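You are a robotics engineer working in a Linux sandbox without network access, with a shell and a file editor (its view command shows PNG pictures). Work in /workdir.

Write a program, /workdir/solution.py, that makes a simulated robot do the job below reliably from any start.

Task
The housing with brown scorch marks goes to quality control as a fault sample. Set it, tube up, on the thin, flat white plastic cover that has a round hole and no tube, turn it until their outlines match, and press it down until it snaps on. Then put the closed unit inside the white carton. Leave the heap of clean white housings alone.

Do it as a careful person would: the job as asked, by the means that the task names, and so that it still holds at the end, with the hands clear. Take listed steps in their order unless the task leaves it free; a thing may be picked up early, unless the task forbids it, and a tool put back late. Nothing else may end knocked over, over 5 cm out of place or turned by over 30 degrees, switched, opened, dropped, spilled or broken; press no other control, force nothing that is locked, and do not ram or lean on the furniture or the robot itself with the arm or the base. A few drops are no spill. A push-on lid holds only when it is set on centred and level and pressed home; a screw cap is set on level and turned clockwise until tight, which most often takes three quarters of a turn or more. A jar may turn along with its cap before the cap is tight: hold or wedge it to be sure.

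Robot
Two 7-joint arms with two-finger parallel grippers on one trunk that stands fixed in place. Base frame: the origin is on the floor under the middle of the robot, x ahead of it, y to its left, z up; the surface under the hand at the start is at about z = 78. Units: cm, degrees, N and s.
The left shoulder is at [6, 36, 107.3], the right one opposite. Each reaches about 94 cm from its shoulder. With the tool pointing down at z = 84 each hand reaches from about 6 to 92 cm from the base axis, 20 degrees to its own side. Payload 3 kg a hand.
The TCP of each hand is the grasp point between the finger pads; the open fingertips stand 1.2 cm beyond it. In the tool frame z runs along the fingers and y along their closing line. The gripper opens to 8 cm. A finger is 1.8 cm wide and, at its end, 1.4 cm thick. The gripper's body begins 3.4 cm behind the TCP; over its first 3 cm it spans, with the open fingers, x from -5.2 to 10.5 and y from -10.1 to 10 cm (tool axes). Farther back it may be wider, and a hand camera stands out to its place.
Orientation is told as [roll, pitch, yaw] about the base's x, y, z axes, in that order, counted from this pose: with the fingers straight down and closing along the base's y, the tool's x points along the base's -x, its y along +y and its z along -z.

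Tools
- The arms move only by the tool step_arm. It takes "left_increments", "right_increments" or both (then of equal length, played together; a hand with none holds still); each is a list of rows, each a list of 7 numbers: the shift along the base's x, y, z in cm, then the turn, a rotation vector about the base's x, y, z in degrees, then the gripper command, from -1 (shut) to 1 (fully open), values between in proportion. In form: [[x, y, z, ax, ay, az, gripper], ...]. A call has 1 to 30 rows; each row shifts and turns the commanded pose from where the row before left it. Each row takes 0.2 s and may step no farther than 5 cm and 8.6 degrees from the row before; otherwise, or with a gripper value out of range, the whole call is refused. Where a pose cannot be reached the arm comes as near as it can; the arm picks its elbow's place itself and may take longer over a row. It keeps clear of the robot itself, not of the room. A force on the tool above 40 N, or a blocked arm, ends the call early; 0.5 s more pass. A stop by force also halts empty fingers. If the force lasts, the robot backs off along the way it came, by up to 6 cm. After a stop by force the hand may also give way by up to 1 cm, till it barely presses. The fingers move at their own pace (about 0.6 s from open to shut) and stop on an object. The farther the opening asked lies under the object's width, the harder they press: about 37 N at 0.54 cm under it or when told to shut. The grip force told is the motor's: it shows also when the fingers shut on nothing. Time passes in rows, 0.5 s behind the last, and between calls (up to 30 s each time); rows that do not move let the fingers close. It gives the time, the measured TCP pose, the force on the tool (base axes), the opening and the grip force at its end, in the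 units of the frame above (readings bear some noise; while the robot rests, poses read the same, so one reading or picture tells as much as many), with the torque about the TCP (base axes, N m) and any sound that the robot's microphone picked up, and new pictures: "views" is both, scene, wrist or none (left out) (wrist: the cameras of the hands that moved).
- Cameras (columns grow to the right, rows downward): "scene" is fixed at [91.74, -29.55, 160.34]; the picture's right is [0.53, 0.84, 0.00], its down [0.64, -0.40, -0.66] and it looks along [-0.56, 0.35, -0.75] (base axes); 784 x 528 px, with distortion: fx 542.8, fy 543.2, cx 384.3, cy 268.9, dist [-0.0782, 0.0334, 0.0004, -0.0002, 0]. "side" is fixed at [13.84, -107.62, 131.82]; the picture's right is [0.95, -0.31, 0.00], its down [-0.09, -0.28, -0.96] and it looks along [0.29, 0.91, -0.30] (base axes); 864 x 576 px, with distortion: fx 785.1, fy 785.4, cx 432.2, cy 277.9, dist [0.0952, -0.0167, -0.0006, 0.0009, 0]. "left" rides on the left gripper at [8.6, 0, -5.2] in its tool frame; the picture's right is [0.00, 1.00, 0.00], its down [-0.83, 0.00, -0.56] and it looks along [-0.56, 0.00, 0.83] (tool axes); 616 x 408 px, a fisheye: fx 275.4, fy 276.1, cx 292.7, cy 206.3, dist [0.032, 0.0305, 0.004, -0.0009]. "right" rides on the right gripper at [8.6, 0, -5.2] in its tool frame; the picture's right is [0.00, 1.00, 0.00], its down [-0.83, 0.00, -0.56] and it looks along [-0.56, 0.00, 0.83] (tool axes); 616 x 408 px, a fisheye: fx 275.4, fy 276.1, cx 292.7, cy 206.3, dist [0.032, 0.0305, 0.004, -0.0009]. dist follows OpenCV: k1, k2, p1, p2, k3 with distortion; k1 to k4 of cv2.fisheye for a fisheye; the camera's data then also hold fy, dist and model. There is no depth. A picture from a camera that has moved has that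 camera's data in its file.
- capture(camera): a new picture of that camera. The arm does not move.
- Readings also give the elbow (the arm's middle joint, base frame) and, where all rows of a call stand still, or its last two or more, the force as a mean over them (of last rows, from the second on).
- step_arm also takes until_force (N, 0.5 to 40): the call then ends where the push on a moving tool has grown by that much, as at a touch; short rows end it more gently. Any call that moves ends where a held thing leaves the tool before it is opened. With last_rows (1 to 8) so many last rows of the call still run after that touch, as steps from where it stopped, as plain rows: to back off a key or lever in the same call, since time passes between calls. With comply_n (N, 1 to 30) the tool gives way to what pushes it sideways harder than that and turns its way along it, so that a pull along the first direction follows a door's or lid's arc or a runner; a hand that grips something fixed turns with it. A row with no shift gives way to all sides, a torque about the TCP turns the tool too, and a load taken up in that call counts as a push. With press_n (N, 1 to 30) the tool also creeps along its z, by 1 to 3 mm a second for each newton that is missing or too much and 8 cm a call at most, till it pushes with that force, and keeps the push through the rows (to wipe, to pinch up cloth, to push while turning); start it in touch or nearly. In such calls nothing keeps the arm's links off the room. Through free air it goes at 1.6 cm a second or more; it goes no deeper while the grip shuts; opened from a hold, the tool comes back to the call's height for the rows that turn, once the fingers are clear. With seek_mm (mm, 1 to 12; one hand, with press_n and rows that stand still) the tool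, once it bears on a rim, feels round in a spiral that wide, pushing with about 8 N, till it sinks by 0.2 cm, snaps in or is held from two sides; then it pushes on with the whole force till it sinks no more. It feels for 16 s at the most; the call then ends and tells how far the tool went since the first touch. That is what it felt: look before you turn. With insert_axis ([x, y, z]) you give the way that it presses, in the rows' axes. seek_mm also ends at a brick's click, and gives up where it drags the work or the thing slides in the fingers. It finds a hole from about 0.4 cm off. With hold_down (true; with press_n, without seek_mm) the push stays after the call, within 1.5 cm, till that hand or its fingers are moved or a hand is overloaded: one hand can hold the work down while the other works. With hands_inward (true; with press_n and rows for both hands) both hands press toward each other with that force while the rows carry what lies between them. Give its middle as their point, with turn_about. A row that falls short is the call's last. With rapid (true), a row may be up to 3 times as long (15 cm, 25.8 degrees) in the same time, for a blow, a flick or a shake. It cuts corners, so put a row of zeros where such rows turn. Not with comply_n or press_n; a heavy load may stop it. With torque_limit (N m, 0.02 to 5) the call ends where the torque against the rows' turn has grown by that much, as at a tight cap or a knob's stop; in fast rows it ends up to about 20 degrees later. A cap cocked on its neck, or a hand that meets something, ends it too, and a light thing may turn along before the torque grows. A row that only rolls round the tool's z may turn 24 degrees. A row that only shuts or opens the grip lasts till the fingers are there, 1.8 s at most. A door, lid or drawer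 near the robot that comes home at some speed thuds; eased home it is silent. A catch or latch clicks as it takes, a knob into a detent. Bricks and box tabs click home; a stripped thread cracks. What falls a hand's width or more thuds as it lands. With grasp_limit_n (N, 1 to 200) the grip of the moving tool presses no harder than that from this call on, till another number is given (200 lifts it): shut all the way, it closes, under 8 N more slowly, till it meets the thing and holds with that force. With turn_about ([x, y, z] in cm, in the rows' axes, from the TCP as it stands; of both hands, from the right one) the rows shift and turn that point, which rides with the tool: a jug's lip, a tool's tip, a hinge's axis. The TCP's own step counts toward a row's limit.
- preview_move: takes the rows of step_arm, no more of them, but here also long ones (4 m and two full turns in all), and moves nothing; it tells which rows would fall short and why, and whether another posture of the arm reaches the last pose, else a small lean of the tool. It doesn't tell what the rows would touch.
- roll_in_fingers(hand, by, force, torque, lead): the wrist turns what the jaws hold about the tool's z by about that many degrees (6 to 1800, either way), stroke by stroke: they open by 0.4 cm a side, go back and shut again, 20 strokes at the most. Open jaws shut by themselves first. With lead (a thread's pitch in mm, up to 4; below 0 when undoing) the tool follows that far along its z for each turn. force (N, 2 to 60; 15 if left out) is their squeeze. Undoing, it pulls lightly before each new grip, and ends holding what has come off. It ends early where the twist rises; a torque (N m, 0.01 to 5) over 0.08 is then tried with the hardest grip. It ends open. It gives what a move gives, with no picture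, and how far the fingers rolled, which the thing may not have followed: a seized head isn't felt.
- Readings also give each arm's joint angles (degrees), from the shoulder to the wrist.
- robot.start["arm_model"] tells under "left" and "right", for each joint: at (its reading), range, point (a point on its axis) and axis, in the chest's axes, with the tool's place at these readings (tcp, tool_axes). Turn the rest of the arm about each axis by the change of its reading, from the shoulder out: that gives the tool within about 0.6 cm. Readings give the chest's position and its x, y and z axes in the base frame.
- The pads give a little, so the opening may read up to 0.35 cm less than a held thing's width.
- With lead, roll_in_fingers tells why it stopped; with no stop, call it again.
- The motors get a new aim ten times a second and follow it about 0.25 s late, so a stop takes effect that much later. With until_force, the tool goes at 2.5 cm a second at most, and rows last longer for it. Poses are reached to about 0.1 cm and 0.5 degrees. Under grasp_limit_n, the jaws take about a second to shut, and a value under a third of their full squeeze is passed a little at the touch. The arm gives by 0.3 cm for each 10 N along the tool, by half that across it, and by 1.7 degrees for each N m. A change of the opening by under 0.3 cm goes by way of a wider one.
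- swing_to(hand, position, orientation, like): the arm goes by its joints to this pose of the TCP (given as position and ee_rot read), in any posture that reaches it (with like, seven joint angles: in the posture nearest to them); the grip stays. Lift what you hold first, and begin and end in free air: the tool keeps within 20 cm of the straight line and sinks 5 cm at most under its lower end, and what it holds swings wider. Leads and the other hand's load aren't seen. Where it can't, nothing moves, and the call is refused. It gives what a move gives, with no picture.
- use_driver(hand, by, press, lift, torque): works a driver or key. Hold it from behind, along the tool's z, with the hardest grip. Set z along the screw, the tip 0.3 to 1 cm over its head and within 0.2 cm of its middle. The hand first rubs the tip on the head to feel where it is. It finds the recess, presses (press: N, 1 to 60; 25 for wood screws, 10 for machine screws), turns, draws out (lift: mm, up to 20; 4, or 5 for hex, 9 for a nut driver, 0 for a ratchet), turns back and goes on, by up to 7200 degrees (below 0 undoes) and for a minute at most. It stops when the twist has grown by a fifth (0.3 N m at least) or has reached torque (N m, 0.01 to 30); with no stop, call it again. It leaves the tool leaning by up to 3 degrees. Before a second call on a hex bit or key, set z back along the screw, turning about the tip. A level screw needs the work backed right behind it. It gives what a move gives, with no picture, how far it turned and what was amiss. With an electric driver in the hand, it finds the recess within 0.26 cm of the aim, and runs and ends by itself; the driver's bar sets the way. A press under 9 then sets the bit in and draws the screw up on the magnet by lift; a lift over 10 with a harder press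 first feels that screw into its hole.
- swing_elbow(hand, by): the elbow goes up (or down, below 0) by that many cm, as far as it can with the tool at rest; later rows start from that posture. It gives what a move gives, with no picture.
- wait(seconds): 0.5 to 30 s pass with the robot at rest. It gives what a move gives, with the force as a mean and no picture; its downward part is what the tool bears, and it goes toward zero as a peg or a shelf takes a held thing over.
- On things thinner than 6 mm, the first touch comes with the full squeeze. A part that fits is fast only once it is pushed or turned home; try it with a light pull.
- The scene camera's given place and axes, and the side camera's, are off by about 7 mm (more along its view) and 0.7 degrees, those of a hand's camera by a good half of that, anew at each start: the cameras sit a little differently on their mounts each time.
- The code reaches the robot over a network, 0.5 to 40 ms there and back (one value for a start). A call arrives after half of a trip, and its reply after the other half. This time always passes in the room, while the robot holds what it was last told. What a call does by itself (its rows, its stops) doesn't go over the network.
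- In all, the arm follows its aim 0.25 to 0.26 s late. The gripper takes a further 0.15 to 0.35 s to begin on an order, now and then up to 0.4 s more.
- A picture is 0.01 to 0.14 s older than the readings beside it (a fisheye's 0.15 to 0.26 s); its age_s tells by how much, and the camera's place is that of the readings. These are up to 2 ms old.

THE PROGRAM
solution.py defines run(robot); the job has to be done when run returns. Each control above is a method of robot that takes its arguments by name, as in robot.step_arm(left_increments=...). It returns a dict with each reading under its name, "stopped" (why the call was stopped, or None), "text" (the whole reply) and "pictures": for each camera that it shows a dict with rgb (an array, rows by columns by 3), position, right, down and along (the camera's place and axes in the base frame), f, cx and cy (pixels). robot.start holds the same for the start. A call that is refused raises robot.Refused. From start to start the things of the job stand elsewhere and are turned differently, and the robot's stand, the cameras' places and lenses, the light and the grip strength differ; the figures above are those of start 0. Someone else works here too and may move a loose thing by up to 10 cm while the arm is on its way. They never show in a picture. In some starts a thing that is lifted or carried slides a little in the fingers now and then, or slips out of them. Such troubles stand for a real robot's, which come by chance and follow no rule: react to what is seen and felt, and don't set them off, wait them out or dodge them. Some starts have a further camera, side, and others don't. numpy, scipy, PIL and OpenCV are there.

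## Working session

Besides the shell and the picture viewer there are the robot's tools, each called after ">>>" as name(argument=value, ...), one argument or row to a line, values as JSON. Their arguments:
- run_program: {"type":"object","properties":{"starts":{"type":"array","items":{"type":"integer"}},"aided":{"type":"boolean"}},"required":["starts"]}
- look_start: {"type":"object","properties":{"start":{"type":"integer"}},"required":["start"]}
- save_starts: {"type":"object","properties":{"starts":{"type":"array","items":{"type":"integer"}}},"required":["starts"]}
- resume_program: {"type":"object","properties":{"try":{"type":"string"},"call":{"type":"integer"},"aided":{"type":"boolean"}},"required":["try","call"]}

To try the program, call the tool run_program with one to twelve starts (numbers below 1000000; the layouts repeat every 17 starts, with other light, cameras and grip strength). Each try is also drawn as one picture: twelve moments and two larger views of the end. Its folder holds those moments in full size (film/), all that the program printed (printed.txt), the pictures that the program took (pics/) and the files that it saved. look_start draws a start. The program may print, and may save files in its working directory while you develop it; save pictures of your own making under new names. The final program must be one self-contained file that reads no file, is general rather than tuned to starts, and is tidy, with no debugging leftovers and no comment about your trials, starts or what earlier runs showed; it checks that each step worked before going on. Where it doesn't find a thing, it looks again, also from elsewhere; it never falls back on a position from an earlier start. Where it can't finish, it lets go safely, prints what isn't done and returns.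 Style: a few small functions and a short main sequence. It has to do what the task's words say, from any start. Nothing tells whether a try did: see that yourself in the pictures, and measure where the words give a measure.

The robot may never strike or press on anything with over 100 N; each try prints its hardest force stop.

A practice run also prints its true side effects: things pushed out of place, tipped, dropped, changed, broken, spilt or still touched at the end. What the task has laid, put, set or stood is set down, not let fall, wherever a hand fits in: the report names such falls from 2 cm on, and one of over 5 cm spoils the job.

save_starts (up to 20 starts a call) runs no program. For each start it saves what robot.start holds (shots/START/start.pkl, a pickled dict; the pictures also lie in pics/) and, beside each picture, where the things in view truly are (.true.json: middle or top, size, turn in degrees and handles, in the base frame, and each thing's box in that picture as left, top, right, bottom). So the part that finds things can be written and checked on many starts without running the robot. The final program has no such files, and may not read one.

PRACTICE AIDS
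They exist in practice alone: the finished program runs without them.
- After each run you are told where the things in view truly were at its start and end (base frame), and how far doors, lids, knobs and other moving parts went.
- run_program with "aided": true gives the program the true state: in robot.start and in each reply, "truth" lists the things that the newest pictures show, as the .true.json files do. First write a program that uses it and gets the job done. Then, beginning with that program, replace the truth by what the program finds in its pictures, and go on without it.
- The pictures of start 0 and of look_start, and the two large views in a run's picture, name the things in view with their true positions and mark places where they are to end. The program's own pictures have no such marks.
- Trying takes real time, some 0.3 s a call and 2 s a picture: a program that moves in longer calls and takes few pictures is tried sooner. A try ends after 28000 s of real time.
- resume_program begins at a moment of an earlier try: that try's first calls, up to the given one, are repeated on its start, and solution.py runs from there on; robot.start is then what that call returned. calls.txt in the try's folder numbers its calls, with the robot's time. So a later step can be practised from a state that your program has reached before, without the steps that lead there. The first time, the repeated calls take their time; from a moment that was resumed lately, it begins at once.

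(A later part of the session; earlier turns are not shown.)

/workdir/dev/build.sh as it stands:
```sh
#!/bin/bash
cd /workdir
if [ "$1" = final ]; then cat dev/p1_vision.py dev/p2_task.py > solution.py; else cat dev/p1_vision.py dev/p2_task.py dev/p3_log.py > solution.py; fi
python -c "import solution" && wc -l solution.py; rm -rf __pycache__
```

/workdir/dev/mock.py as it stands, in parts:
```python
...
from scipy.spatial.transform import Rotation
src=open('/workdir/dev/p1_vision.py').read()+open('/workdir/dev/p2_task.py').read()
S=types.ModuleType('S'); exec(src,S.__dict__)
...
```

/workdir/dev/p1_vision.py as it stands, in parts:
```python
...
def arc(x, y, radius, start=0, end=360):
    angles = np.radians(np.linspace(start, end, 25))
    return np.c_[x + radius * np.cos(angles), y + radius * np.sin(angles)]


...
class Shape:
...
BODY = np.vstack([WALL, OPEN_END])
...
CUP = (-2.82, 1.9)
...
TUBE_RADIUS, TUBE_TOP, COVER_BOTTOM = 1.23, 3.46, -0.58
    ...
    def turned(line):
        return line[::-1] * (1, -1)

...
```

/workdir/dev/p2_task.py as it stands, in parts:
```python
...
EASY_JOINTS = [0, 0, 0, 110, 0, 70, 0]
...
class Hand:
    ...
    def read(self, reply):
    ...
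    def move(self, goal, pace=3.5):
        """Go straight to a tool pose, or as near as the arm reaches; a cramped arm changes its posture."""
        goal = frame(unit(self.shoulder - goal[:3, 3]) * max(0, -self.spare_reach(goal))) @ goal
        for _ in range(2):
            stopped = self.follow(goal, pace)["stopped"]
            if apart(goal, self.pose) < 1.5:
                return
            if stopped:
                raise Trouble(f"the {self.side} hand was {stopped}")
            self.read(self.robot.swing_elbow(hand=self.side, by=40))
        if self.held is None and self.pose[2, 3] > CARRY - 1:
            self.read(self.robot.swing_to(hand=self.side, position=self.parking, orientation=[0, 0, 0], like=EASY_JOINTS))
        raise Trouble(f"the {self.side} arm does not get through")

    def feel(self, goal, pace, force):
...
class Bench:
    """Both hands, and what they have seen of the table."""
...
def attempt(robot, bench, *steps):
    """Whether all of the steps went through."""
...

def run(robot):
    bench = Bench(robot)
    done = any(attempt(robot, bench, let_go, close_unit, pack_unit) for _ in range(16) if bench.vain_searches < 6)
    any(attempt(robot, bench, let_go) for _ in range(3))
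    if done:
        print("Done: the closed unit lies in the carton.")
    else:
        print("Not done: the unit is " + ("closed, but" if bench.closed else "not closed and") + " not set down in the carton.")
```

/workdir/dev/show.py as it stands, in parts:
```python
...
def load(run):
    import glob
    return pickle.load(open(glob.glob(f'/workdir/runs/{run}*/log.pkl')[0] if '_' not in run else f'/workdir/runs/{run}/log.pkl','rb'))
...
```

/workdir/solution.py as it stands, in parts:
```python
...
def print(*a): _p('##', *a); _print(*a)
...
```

```bash
cd /workdir && cat dev/p1_vision.py
```

```text
"""Snap the scorched housing onto the flat cover and put the closed unit into the white carton.

Things are found by fitting edge models to the pictures of the hand cameras.
Poses are 4 x 4 matrices in the base frame; lengths are in cm, angles in degrees.
"""
import cv2
import numpy as np
from scipy import ndimage
from scipy.spatial.transform import Rotation

TABLE = 78.0


# ---------------------------------------------------------------- geometry

def frame(shift=(0, 0, 0), turn=(0, 0, 0)):
    """The pose given by a shift and a rotation vector."""
    pose = np.eye(4)
    pose[:3, :3] = cv2.Rodrigues(np.radians(np.array(turn, float)))[0]
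    pose[:3, 3] = shift
    return pose


def stand(x, y, yaw):
    """An upright frame on the table."""
    return frame((x, y, TABLE), (0, 0, yaw))


def up(height):
    return frame((0, 0, height))


def inv(pose):
    return np.linalg.inv(pose)


def place(pose, points):
    return np.asarray(points, float) @ pose[:3, :3].T + pose[:3, 3]


def unit(vectors):
    return vectors / (np.linalg.norm(vectors, axis=-1, keepdims=True) + 1e-9)


def rotvec(pose):
    return Rotation.from_matrix(pose[:3, :3]).as_rotvec(degrees=True)


def heading(pose):
    """The turn about the vertical that is left of a pose when its lean is taken out."""
    return np.degrees(np.arctan2(pose[1, 0] - pose[0, 1], pose[0, 0] + pose[1, 1]))


def apart(a, b):
    return np.linalg.norm(a[:3, 3] - b[:3, 3])


def arc(x, y, radius, start=0, end=360):
    angles = np.radians(np.linspace(start, end, 25))
    return np.c_[x + radius * np.cos(angles), y + radius * np.sin(angles)]


def at_height(line, z):
    return np.c_[line, np.broadcast_to(z, len(line))]


def along(line, spacing):
    """Evenly spaced points on a polyline, and its direction at each."""
    line = np.asarray(line, float)
    way = np.r_[0, np.cumsum(np.linalg.norm(np.diff(line, axis=0), axis=1))]
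    marks = np.linspace(0, way[-1], max(5, round(way[-1] / spacing) + 1))
    ends = np.stack([np.interp(marks, way, column) for column in line.T], axis=1)
    return (ends[1:] + ends[:-1]) / 2, unit(np.diff(ends, axis=0))


# ---------------------------------------------------------------- models of the things

CREASE, RIM, OUTLINE = 0, 1, 2


class Shape:
    """Edges to look for, and upright prisms (outline, bottom, top) that hide what is behind them.

    Seen from above, a RIM is brighter on its left; a CREASE may be brighter on either side.
    An OUTLINE shows only against the background, and may be a RIM as well.
    """

    def __init__(self, edges, prisms, rest, spacing, cell):
        samples = [along(line, spacing) for _, line in edges]
        self.points = np.vstack([points for points, _ in samples])
        self.tangents = np.vstack([tangents for _, tangents in samples])
        kinds = np.repeat([kind for kind, _ in edges], [len(p) for p, _ in samples])
        self.rims, self.outlines = kinds & RIM > 0, kinds & OUTLINE > 0
        self.outward = unit(np.cross(self.tangents, (0, 0, 1)) + (1e-6, 0, 0))
        self.rest, self.cell = rest, cell
        self.bottom, self.top = np.full((400, 400), np.inf), np.full((400, 400), -np.inf)
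        for outline, bottom, top in prisms:
            corners = np.round(np.asarray(outline) / cell + 200).astype(np.int32)
            inside = cv2.fillPoly(np.zeros((400, 400), np.uint8), [corners], 1) > 0
            self.bottom[inside] = np.minimum(self.bottom[inside], bottom)
            self.top[inside] = np.maximum(self.top[inside], top)
        self.levels = np.linspace(self.bottom.min(), self.top.max(), 40)

    def blocks(self, eye, points):
        """Whether each line of sight meets the shape before its point, and beyond it."""
        rays = points - eye
        depth = (self.levels - eye[2]) / rays[:, 2:]
        spots = eye[:2] + depth[..., None] * rays[:, None, :2]
        cols, rows = np.clip(np.round(spots / self.cell + 200), 0, 399).astype(int).transpose(2, 0, 1)
        hit = (self.levels >= self.bottom[rows, cols]) & (self.levels <= self.top[rows, cols]) & (depth > 0)
        return (hit & (depth < 1)).any(axis=1), (hit & (depth >= 1)).any(axis=1)


# Housing and cover share one frame: its origin is on the tube's axis in the plane where they
# meet, z runs up the tube and x toward the open end of the D-shaped outline.
OPEN_END = np.array([(3.66, -3.2), (3.91, -2.86), (4.18, -2.25), (4.34, -1.58), (4.45, -0.8), (4.49, 0),
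                     (4.44, 1.42), (4.48, 1.98), (4.64, 2.48), (4.85, 2.92), (4.89, 3.2)])
WALL = np.vstack([OPEN_END[-1], arc(0, 0, 3.2, 90, 270), OPEN_END[0]])
BODY = np.vstack([WALL, OPEN_END])
LUGS = [(-2.58, -2.39, 223), (1.31, -3.52, 270), (3.36, -3.52, 270),
        (4.39, 3.52, 90), (3.84, 3.52, 90), (-2.2, 2.76, 129)]
CUP = (-2.82, 1.9)
CUP_LUGS = [(-4.06, 1.01, 216), (-4.13, 2.63, 151), (-2.42, 3.35, 75)]
TUBE_RADIUS, TUBE_TOP, COVER_BOTTOM = 1.23, 3.46, -0.58
ON_LEGS = frame((0, 0, 1.67), (-8.4, -9.7, 0))
LEANING = [frame((0, 0, 0.6 + lean / 12), (x, y, 0)) for lean in (13, 27) for x, y in arc(0, 0, lean)[:-1:3]]
OVERTURNED = [frame((0, 0, 3.3), (x, y, 0)) for x, y in [(0, 0), *arc(0, 0, 44)[:-1:3]]]


def lug_edges(lugs, z):
    lines = [arc(x, y, 0.26, facing - 100, facing + 100) for x, y, facing in lugs]
    lines += [arc(x, y, 0.11)[::-1] for x, y, _ in lugs]
    return [(RIM, at_height(line, z)) for line in lines]


def ring_edges(x, y, radius, z):
    return [(RIM, at_height(line, z)) for line in (arc(x, y, radius), arc(x, y, radius - 0.16)[::-1])]


def cover_shape():
    edges = [(RIM | OUTLINE, at_height(WALL, z)) for z in (0, COVER_BOTTOM)]
    edges += [(RIM, at_height(arc(0, 0, 1.07)[::-1], -0.45)),
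              (RIM, at_height(OPEN_END, np.interp(OPEN_END[:, 1], (-3.2, 0, 2, 3.2), (-0.3, -0.17, -0.16, 0))))]
    prisms = [(BODY, COVER_BOTTOM, -0.47), (np.vstack([WALL, 0.95 * WALL[::-1]]), COVER_BOTTOM, 0)]
    prisms += [(arc(x, y, 0.26), -0.35, -0.05) for x, y, _ in LUGS]
    return Shape(edges + lug_edges(LUGS, 0), prisms, ON_LEGS, 0.14, 0.04)


def housing_shape(closed):
    bottom = COVER_BOTTOM if closed else 0
    edges = [(OUTLINE, at_height(line, z)) for line, z in
             ((BODY, 0.85), (WALL, bottom), (arc(*CUP, 1.36), 0.65))]
    edges += lug_edges(LUGS[:-1], 0.33) + lug_edges(CUP_LUGS, 1.5)
    edges += ring_edges(*CUP, 1.36, 1.5) + ring_edges(0, 0, TUBE_RADIUS, TUBE_TOP)
    prisms = [(BODY, bottom, 0.85), (arc(*CUP, 1.36), 0.65, 1.5), (arc(0, 0, TUBE_RADIUS), 0.85, TUBE_TOP)]
    prisms += [(arc(x, y, 0.26), bottom / 2, 0.33) for x, y, _ in LUGS]
    prisms += [(arc(x, y, 0.26), 0.75, 1.5) for x, y, _ in CUP_LUGS]
    return Shape(edges, prisms, ON_LEGS if closed else np.eye(4), 0.14, 0.04)


def upturned_shape():
    """The closed unit after a half turn about x."""
    def turned(line):
        return line[::-1] * (1, -1)

    edges = [(RIM | OUTLINE, at_height(turned(WALL), 0.5)), (RIM, at_height(turned(OPEN_END), 0.4)),
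             (RIM, at_height(arc(0, 0, 1.07)[::-1], 0.5)), (OUTLINE, at_height(turned(BODY), -0.85)),
             (OUTLINE, at_height(turned(arc(*CUP, 1.36)), -1.1))]
    edges += [(RIM, at_height(turned(arc(x, y, 0.26, facing - 100, facing + 100)), 0.3)) for x, y, facing in LUGS]
    prisms = [(turned(BODY), -0.85, 0.42), (turned(arc(*CUP, 1.36)), -1.5, -0.65), (arc(0, 0, TUBE_RADIUS), -TUBE_TOP, 0)]
    return Shape(edges, prisms, OVERTURNED[0], 0.14, 0.04)


# The carton's frame lies in the middle of its floor; the end at -x is open.
# Its walls (from, to, height) are a short one with its flap, the closed end and the one with the top flap.
CARTON_WALLS = [((-17.0, -10.05), (-10.25, -11.75), 8.0), ((-10.25, -11.75), (10.25, -11.75), 9.2),
                ((10.25, -11.75), (10.25, 11.75), 9.2), ((10.25, 11.75), (-10.25, 11.75), 14.2)]


def carton_shape():
    corners = np.array([(-10.25, -11.75), (10.25, -11.75), (10.25, 11.75), (-10.25, 11.75)])
    lines = [at_height(corners[:3], 9.2), at_height(corners[[0, 1, 2, 3, 0]], 0.15)]
    lines += [[(x, y, 0), (x, y, 9.2)] for x, y in corners]
    lines += [[(10.25, 11.75, 9.2), (10.25, 12.3, 14.2), (-10.25, 12.3, 14.2), (-10.25, 11.75, 9.2)],
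              [(-10.25, -11.75, 8.0), (-17.0, -10.05, 8.0), (-17.0, -10.05, 0.3)],
              [(-10.25, 7.4, 0.2), (-18.7, 7.4, 1.9), (-18.7, -11.5, 1.9), (-10.25, -11.5, 0.2)]]
    prisms = [([a, b], 1.5, height - 1) for a, b, height in CARTON_WALLS]
    return Shape([(CREASE, line) for line in lines], prisms, np.eye(4), 0.7, 0.25)


COVER, HOUSING, UNIT = cover_shape(), housing_shape(False), housing_shape(True)
UPTURNED, CARTON = upturned_shape(), carton_shape()


# ---------------------------------------------------------------- pictures

def sample(image, pixels):
    return ndimage.map_coordinates(image, [pixels[..., 1], pixels[..., 0]], order=1, mode="nearest")


class View:
    """A picture of a hand's fisheye camera, with the hand's state at that moment."""

    def __init__(self, picture, hand):
        self.lens, self.hand, self.tool, self.gap = picture, hand, hand.pose, hand.gap
        self.rgb = cv2.GaussianBlur(picture["rgb"].astype(np.float32), (0, 0), 0.6)
        axes = Rotation.from_matrix(np.array([picture["right"], picture["down"], picture["along"]]).T)
        self.nominal = frame(picture["position"], axes.as_rotvec(degrees=True))

    def camera(self, mount=None):
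        mount = self.hand.mount if mount is None else mount
        return self.nominal @ frame(mount[:3], mount[3:])

    def project(self, points, mount=None):
        lens, rays = self.lens, place(inv(self.camera(mount)), points)
        angle = np.arctan2(np.hypot(rays[..., 0], rays[..., 1]), rays[..., 2])
        bent = angle * np.polyval([*lens["dist"][::-1], 1], angle ** 2)
        return unit(rays[..., :2]) * bent[..., None] * (lens["f"], lens["fy"]) + (lens["cx"], lens["cy"])

    def shows(self, points):
        """Whether points lie within the picture and are not behind the gripper."""
        pixels = self.project(points)
        shown = ((pixels > 4) & (pixels < np.array(self.rgb.shape[1::-1]) - 5)).all(axis=-1)
        shown &= np.linalg.norm(pixels - (self.lens["cx"], self.lens["cy"]), axis=-1) < 1.12 * self.lens["f"]
        eye, points = (inv(self.tool) @ self.camera())[:3, 3], place(inv(self.tool), points)
        for x in (3.4, 1.1, 0.0, -1.1):
            depth = (x - eye[0]) / (points[..., 0] - eye[0])
            _, y, z = np.moveaxis(eye + depth[..., None] * (points - eye), -1, 0)
            beside = np.abs(y) - self.gap / 2
            finger = (x < 2) & (z < 1.5) & (beside > -0.2) & (beside < 1.9 + np.maximum(0, -z))
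            shown &= ~((depth > 0) & (depth < 1) & (finger | (z < -3.2)))
        return shown

    def edges(self, shape, pose, held=None):
        """The shape's edge points that should show: their indices, pixels and normals in the picture."""
        eye = self.camera()[:3, 3]
        beside = shape.points + 2 * shape.cell * shape.outward + (0, 0, 0.02)
        hidden, backed = shape.blocks(place(inv(pose), eye), beside)
        keep = ~hidden & ~(backed & shape.outlines) & self.shows(place(pose, shape.points))
        if held is not None:
            to_held = inv(self.tool @ held)
            for margin in ((0, 0, 0), (0.15, 0, 0), (-0.15, 0, 0), (0, 0.15, 0), (0, -0.15, 0)):
                keep &= ~UNIT.blocks(place(to_held, eye) + margin, place(to_held @ pose, shape.points) + margin)[0]
        index = np.flatnonzero(keep)
        pixels, ahead, outside = (self.project(place(pose, shape.points[index] + 0.02 * step))
                                  for step in (0, shape.tangents[index], shape.outward[index]))
        normals = unit((ahead - pixels)[:, ::-1] * (1, -1))
        normals *= np.where(((outside - pixels) * normals).sum(axis=1) < 0, -1, 1)[:, None]
        return index, pixels, normals

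    def match(self, shape, pose, reach, held=None):
        """For each edge point that should show, the best edge in the picture within reach (pixels)."""
        index, pixels, normals = self.edges(shape, pose, held)
        steps = np.arange(-reach - 0.5, reach + 0.6, 0.25)
        profiles = sample(self.rgb[..., 0], pixels[:, None] + steps[:, None] * normals[:, None])
        drops, steps = profiles[:, :-4] - profiles[:, 4:], steps[2:-2]
        drops = np.where(shape.rims[index, None], np.maximum(drops, 0), np.abs(drops))
        best = (drops * np.exp(-(steps / reach) ** 2)).argmax(axis=1)
        near = np.abs(steps - steps[best, None]) < 1.1
        weights = np.where(near, drops, 0) ** 4 + 1e-9
        offsets = (weights * steps).sum(axis=1) / weights.sum(axis=1)
        height = drops[np.arange(len(best)), best]
        return index, pixels + offsets[:, None] * normals, normals, height ** 2 / (height ** 2 + 12), offsets

    def agreement(self, shape, pose, held=None):
        """How well the picture bears out the shape at this pose, from 0 to 1."""
        *_, strength, offsets = self.match(shape, pose, 3, held)
        return (strength * np.exp(-(offsets / 1.3) ** 2)).sum() / max(len(strength), 0.15 * len(shape.points))


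# ---------------------------------------------------------------- finding things

# How far a fitted pose may give way, as shifts and turns.
ON_TABLE = (2, 2, 0.15, 0.4, 0.4, 20)
NEAR_TABLE = (2, 2, 0.6, 0.8, 0.8, 20)
LOOSE = (2, 2, 0.8, 8, 8, 20)
IN_FINGERS = (0.3, 0.3, 0.3, 3, 3, 6)
MOUNT_SPREAD = (0.45, 0.45, 0.45, 0.45, 0.45, 0.45)


def fit(shape, views, seed, spread, held=None, seen=()):
    """Refine a pose, which may give way by about spread.

    Given the poses seen in each single view, the error of the camera's mount is worked out too.
    """
    hand = views[0].hand
    state = np.r_[np.zeros(7), hand.mount if seen else []]
    stiffness = 1 / np.r_[spread, 0.3, MOUNT_SPREAD if seen else []] ** 2

    def pose_of(state):
        return frame(seed[:3, 3] + state[:3], state[3:6]) @ frame(-seed[:3, 3]) @ seed

    def misses(state):
        mount = state[7:] if seen else None
        return np.concatenate([
            ((view.project(place(pose_of(state), shape.points[index]), mount) - pixels) * normals).sum(axis=1)
            + state[6] for view, (index, pixels, normals, _, _) in zip(views, matches)])

    matches = [view.match(shape, pose, 3) for view, pose in zip(views, seen)]
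    for reach in (80, 20, 6, 6, 4, 3, 2, 2)[0 if seen else 2:]:
        if reach < 10:
            matches = [view.match(shape, pose_of(state), reach, held) for view in views]
        strength, start = np.concatenate([match[3] for match in matches]), misses(state)
        slopes = np.stack([(misses(state + 0.01 * e) - start) / 0.01 for e in np.eye(len(state))], axis=1)
        step = np.zeros(len(state))
        for _ in range(5):
            weighted = slopes.T * strength / (1 + ((start + slopes @ step) / (0.35 * reach)) ** 2) ** 2 / 3
            step = -np.linalg.solve(weighted @ slopes + np.diag(stiffness), weighted @ start + stiffness * state)
        state += step
        if seen:
            hand.mount = state[7:].copy()
    return pose_of(state)


def edge_maps(view, slack):
    """For each of 24 directions, how clearly the picture darkens that way within slack (pixels) of each pixel."""
    slope = np.stack([ndimage.gaussian_filter(view.rgb[..., 0], 0.7, order=o) for o in ((0, 1), (1, 0))], axis=-1)
    size = np.linalg.norm(slope, axis=-1) + 1e-6
    disc = cv2.getStructuringElement(cv2.MORPH_ELLIPSE, (2 * round(slack / 2) + 1,) * 2)
    maps = [np.maximum(-slope @ way / size, 0) ** 4 * size / (size + 2) for way in np.float32(arc(0, 0, 1)[:-1])]
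    return np.stack([cv2.GaussianBlur(cv2.dilate(each, disc), (0, 0), slack / 3) for each in maps], axis=-1)


def sweep(shape, view, spot, rests, held=None):
    """Try the shape, lying in these ways, at every turn and place near the spot; give the most promising poses."""
    radius, step = {CARTON: (9, 0.75), UPTURNED: (4.4, 0.4)}.get(shape, (3, 0.3))
    centre = view.project(place(stand(*spot, 0), [(0, 0, 0), (step, 0, 0), (0, step, 0)]))
    maps = edge_maps(view, 0.8 * np.linalg.norm(centre[1:] - centre[0], axis=1).max())
    shifts = np.mgrid[-radius:radius + step:step, -radius:radius + step:step].reshape(2, -1).T

    def best_shift(pose):
        index, pixels, normals = (part[::2] for part in view.edges(shape, pose, held))
        points = place(pose, shape.points[index])
        motion = np.stack([view.project(points + axis) - pixels for axis in np.eye(3)[:2]], axis=1)
        cols, rows = np.clip(np.round(pixels[:, None] + shifts @ motion), 0, np.array(maps.shape[1::-1]) - 1).astype(int).T
        ways = np.round(np.degrees(np.arctan2(normals[:, 1], normals[:, 0])) / 15).astype(int)
        found = np.maximum(maps[rows, cols, ways % 24], maps[rows, cols, (ways + 12) % 24] * ~shape.rims[index])
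        scores = found.sum(axis=1) / max(len(index), 0.1 * len(shape.points))
        return scores.max(), frame((*shifts[scores.argmax()], 0)) @ pose

    peaks = []
    for rest in rests:
        tries = [best_shift(stand(*spot, yaw) @ rest) for yaw in range(0, 360, 6)]
        local_best = ndimage.maximum_filter1d([score for score, _ in tries], 7, mode="wrap")
        peaks += [each for each, score in zip(tries, local_best) if each[0] == score]
    return [pose for _, pose in sorted(peaks, key=lambda peak: -peak[0])[:3 + len(rests) // 2]]


CELL = 0.5
GRID = np.moveaxis(np.mgrid[15:100:CELL, -75:75:CELL], 0, -1)


def colours(view, points):
    pixels = view.project(points)
    return [sample(view.rgb[..., channel], pixels) for channel in range(3)]


def top_view(view, height):
    """The red, green and blue that the view shows at GRID, this high over the table, and where it shows."""
    points = np.dstack([GRID, np.full(GRID.shape[:2], TABLE + height)])
    return *colours(view, points), view.shows(points)


def bare_table(views):
    """Where on GRID at least one view shows the teal table top."""
    bare = np.zeros(GRID.shape[:2], bool)
    for view in views:
        red, green, blue, shown = top_view(view, 0)
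        bare |= shown & (red < 0.88 * green) & (blue < 1.6 * green) & (green < 1.25 * blue)
    return ndimage.binary_opening(bare, iterations=1)


def warmth(red, blue):
    return (red - blue) / (red + blue + 20)


def looks_right(shape, view, pose):
    """Whether a housing here is blotched with brown, or a flat side plain and holed and a cover lying alone."""
    if shape is CARTON:
        return True
    height = {COVER: -0.4, UPTURNED: 0.5}.get(shape, 0.9)
    face = np.vstack([along(BODY * size, 0.3)[0] for size in (0.55, 0.7, 0.85)])
    red, _, blue = colours(view, place(pose, at_height(face, height)))
    if shape in (HOUSING, UNIT):
        return np.ptp(np.percentile(warmth(red, blue), (20, 90))) > 0.06
    white = np.median(red)
    hole = colours(view, place(pose, [(0, 0, height)]))[0][0] / white
    around = colours(view, place(pose, at_height(along(BODY * 1.45, 0.3)[0], 0)))[0] / white
    marked = hole < 0.6 if shape is UPTURNED else hole < 0.8 and np.mean(around < 0.8) > 0.7
    return marked and np.mean(red > 0.75 * white) > 0.85


def likely_places(shape, view):
    """Places where the view shows a patch of about the shape's size and colour, best first."""
    red, green, blue, shown = top_view(view, 2)
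    distance = CELL * np.hypot(*np.mgrid[-15:16, -15:16])
    disc, ring = distance < 3.3, np.abs(distance - 6.5) < 1
    allowed = shown & (np.linalg.norm(GRID - view.nominal[:2, 3], axis=-1) < (60 if shape is CARTON else 42))
    if shape not in (COVER, CARTON):
        grey = np.minimum(red, blue)
        white = shown & (grey >= np.percentile(grey[shown], 95))
        red, green, blue = (200 * each / np.median(each[white]) for each in (red, green, blue))
        brown = np.clip(np.minimum(warmth(red, blue), 2 * warmth(red, green)), 0, 0.2) * shown
        response = ndimage.gaussian_filter(brown * (warmth(red, blue) < 0.35), 4.5)
        response -= cv2.dilate(ndimage.gaussian_filter(brown, 3), ring.astype(np.uint8))
    else:
        white = np.clip(red / np.percentile(red[shown], 97), 0, 0.7) * (np.abs(warmth(red, blue)) < 0.2) * shown
        table = np.argwhere(bare_table([view]))[:, ::-1]
        allowed &= len(table) > 2 and cv2.fillConvexPoly(np.zeros(shown.shape), cv2.convexHull(table), 1) > 0
        response = (ndimage.gaussian_filter(white * allowed, 8 / CELL) if shape is CARTON
                    else cv2.filter2D(white, -1, disc / disc.sum() - 1.5 * ring / ring.sum()))
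    response *= allowed
    peaks = (response == ndimage.maximum_filter(response, 15)) & (response > 0.3 * max(response.max(), 0.005))
    return GRID[peaks][np.argsort(-response[peaks])][:3]


def unmoved(before, now):
    return before is not None and apart(before, now) < 1.5 and abs(heading(inv(before) @ now)) < 10


def lies_normally(shape, pose):
    return np.linalg.norm(pose[2, :3] - shape.rest[2, :3]) < 0.05 and pose[2, 3] - shape.rest[2, 3] < TABLE + 1


def searches(shape, view, last, held):
    """Seeds to fit from, how far they may give way, and whether they lie where the shape was last seen."""
    tight = ON_TABLE if view.hand.calibrated else NEAR_TABLE
    if last is not None:
        base = stand(*last[:2, 3], heading(last))
        rest, spread = (shape.rest, tight) if lies_normally(shape, last) else (inv(base) @ last, LOOSE)
        yield [base @ rest] + sweep(shape, view, last[:2, 3], [rest], held), spread, True
    spots = likely_places(shape, view)
    if shape is not UPTURNED:
        yield [seed for spot in spots for seed in sweep(shape, view, spot, [shape.rest], held)], tight, False
    if shape not in (COVER, CARTON) and len(spots):
        yield sweep(shape, view, spots[0], OVERTURNED if shape is UPTURNED else LEANING), LOOSE, False


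def locate(shape, view, last=None, held=None):
    """The pose of the shape in this view, or None. Less proof is asked of a thing that has stayed in its place."""
    proof = {COVER: (0.63, 0.57), CARTON: (0.6, 0.42), UPTURNED: (0.56, 0.5)}.get(shape, (0.48, 0.42))
    found, best, proven = None, 0, False
    for seeds, spread, known in searches(shape, view, last, held):
        least_shown = 0.35 if known else 0.7 if shape is CARTON else 0.9
        for pose in (fit(shape, [view], seed, spread, held) for seed in seeds):
            score = view.agreement(shape, pose, held)
            if (score > best and view.shows(place(pose, shape.points)).mean() > least_shown
                    and (known or looks_right(shape, view, pose))):
                found, best, proven = pose, score, score > proof[bool(unmoved(last, pose))]
        if proven and (best > 0.62 or apart(view.nominal, found) > 30):
            break
    return found if proven else None
```

```bash
cd /workdir && python - <<'EOF'
p='dev/p2_task.py'
s=open(p).read()
old=s[s.index('def run(robot):'):]
new='''def run(robot):
    bench, done = Bench(robot), False
    for _ in range(16):
        done = attempt(robot, bench, let_go, close_unit, pack_unit)
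        if done or bench.vain_searches >= 6:
            break
    for _ in range(3):
        if attempt(robot, bench, let_go):
            break
    if done:
        print("Done: the closed unit lies in the carton.")
    elif bench.closed:
        print("Not done: the unit is closed, but it has not been put into the carton.")
    else:
        print("Not done: the housing is not on the cover, and nothing has been put into the carton.")
'''
open(p,'w').write(s.replace(old,new))
EOF
dev/build.sh final; awk 'length>120{print FILENAME": "FNR": "length}' solution.py; python -m pyflakes solution.py 2>&1 | head; grep -n "open(\|pickle\|truth\|json" solution.py; python - <<'EOF'
import json,glob
zs=[]
for f in sorted(glob.glob('/workdir/shots/*/pics/*scene.true.json'))[:3]:
    d=json.load(open(f))
    print(f, str(d)[:600])
EOF
```

```text
1013 solution.py
solution.py: 170: 122
solution.py: 335: 123
solution.py: 546: 122
python3.13: No module named pyflakes
/workdir/shots/0/pics/000_scene.true.json {'time_s': 0.0, 'things': [{'name': 'plastic cover', 'centre': [53.3, -19.9, 78.9], 'size': [8.1, 7.6, 1.9], 'yaw': 12.0, 'tilt': 13, 'foot_top_z': [76.7, 81.0], 'box': [276, 409, 336, 456]}, {'name': 'white carton', 'centre': [50.3, 16.2, 82.6], 'size': [20.5, 23.5, 9.2], 'yaw': -9.0, 'tilt': 0, 'foot_top_z': [78.0, 87.2], 'box': [390, 258, 567, 394]}, {'name': 'carton top flap', 'centre': [51.9, 28.0, 89.7], 'moves': 'turns', 'axis': [0.99, -0.15, 0.0], 'pivot': [52.0, 27.8, 87.2], 'now': -6.0, 'shut_open': [90.0, -6.0], 'box': [524, 247, 576, 314]}, {'name': 'pin dish', 'centre': [75.0, 10.
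/workdir/shots/1/pics/000_scene.true.json {'time_s': 0.0, 'things': [{'name': 'plastic cover', 'centre': [67.6, -22.6, 78.9], 'size': [8.1, 7.6, 1.9], 'yaw': 130.0, 'tilt': 13, 'foot_top_z': [76.7, 81.0], 'box': [118, 283, 164, 317]}, {'name': 'white carton', 'centre': [52.3, 45.9, 82.6], 'size': [20.5, 23.5, 9.2], 'yaw': -67.0, 'tilt': 0, 'foot_top_z': [78.0, 87.2], 'box': [441, 337, 598, 527]}, {'name': 'carton top flap', 'centre': [63.2, 50.7, 89.7], 'moves': 'turns', 'axis': [0.39, -0.92, 0.0], 'pivot': [63.2, 50.5, 87.2], 'now': -6.0, 'shut_open': [90.0, -6.0], 'box': [449, 460, 607, 503]}, {'name': 'scorched housing', 'centre': 
/workdir/shots/10/pics/000_scene.true.json {'time_s': 0.0, 'things': [{'name': 'plastic cover', 'centre': [55.7, -34.8, 78.9], 'size': [8.1, 7.6, 1.9], 'yaw': 21.0, 'tilt': 13, 'foot_top_z': [76.7, 81.0], 'box': [121, 292, 174, 328]}, {'name': 'white carton', 'centre': [49.3, 23.4, 82.6], 'size': [20.5, 23.5, 9.2], 'yaw': -48.0, 'tilt': 0, 'foot_top_z': [78.0, 87.2], 'box': [410, 298, 627, 504]}, {'name': 'carton top flap', 'centre': [58.0, 31.6, 89.7], 'moves': 'turns', 'axis': [0.67, -0.74, 0.0], 'pivot': [58.0, 31.3, 87.2], 'now': -6.0, 'shut_open': [90.0, -6.0], 'box': [481, 400, 639, 466]}, {'name': 'steel pin', 'centre': [68.4, 1
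```

```bash
cd /workdir && python - <<'EOF'
import json,glob
zs=set()
for f in sorted(glob.glob('/workdir/shots/*/pics/*scene.true.json')):
    d=json.load(open(f))
    for t in d['things']:
        if t['name']=='white carton': zs.add(t['foot_top_z'][0])
print(zs, len(glob.glob('/workdir/shots/*')))
EOF
python - <<'EOF'
p='/workdir/dev/p1_vision.py'
s=open(p).read()
a='''    prisms = [(turned(BODY), -0.85, 0.42), (turned(arc(*CUP, 1.36)), -1.5, -0.65), (arc(0, 0, TUBE_RADIUS), -TUBE_TOP, 0)]
'''
b='''    prisms = [(turned(BODY), -0.85, 0.42), (turned(arc(*CUP, 1.36)), -1.5, -0.65),
              (arc(0, 0, TUBE_RADIUS), -TUBE_TOP, 0)]
'''
assert a in s; s=s.replace(a,b)
a='''        cols, rows = np.clip(np.round(pixels[:, None] + shifts @ motion), 0, np.array(maps.shape[1::-1]) - 1).astype(int).T
'''
b='''        moved = np.round(pixels[:, None] + shifts @ motion).astype(int)
        cols, rows = np.clip(moved, 0, np.array(maps.shape[1::-1]) - 1).T
'''
assert a in s; s=s.replace(a,b)
open(p,'w').write(s)
p='/workdir/dev/p2_task.py'
s=open(p).read()
a='''            self.read(self.robot.swing_to(hand=self.side, position=self.parking, orientation=[0, 0, 0], like=EASY_JOINTS))
'''
b='''            self.read(self.robot.swing_to(hand=self.side, position=self.parking, orientation=[0, 0, 0],
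                                          like=EASY_JOINTS))
'''
assert a in s; s=s.replace(a,b)
open(p,'w').write(s)
EOF
dev/build.sh final; awk 'length>120{print FILENAME": "FNR": "length}' solution.py
```

```text
{78.0} 17
1016 solution.py
```

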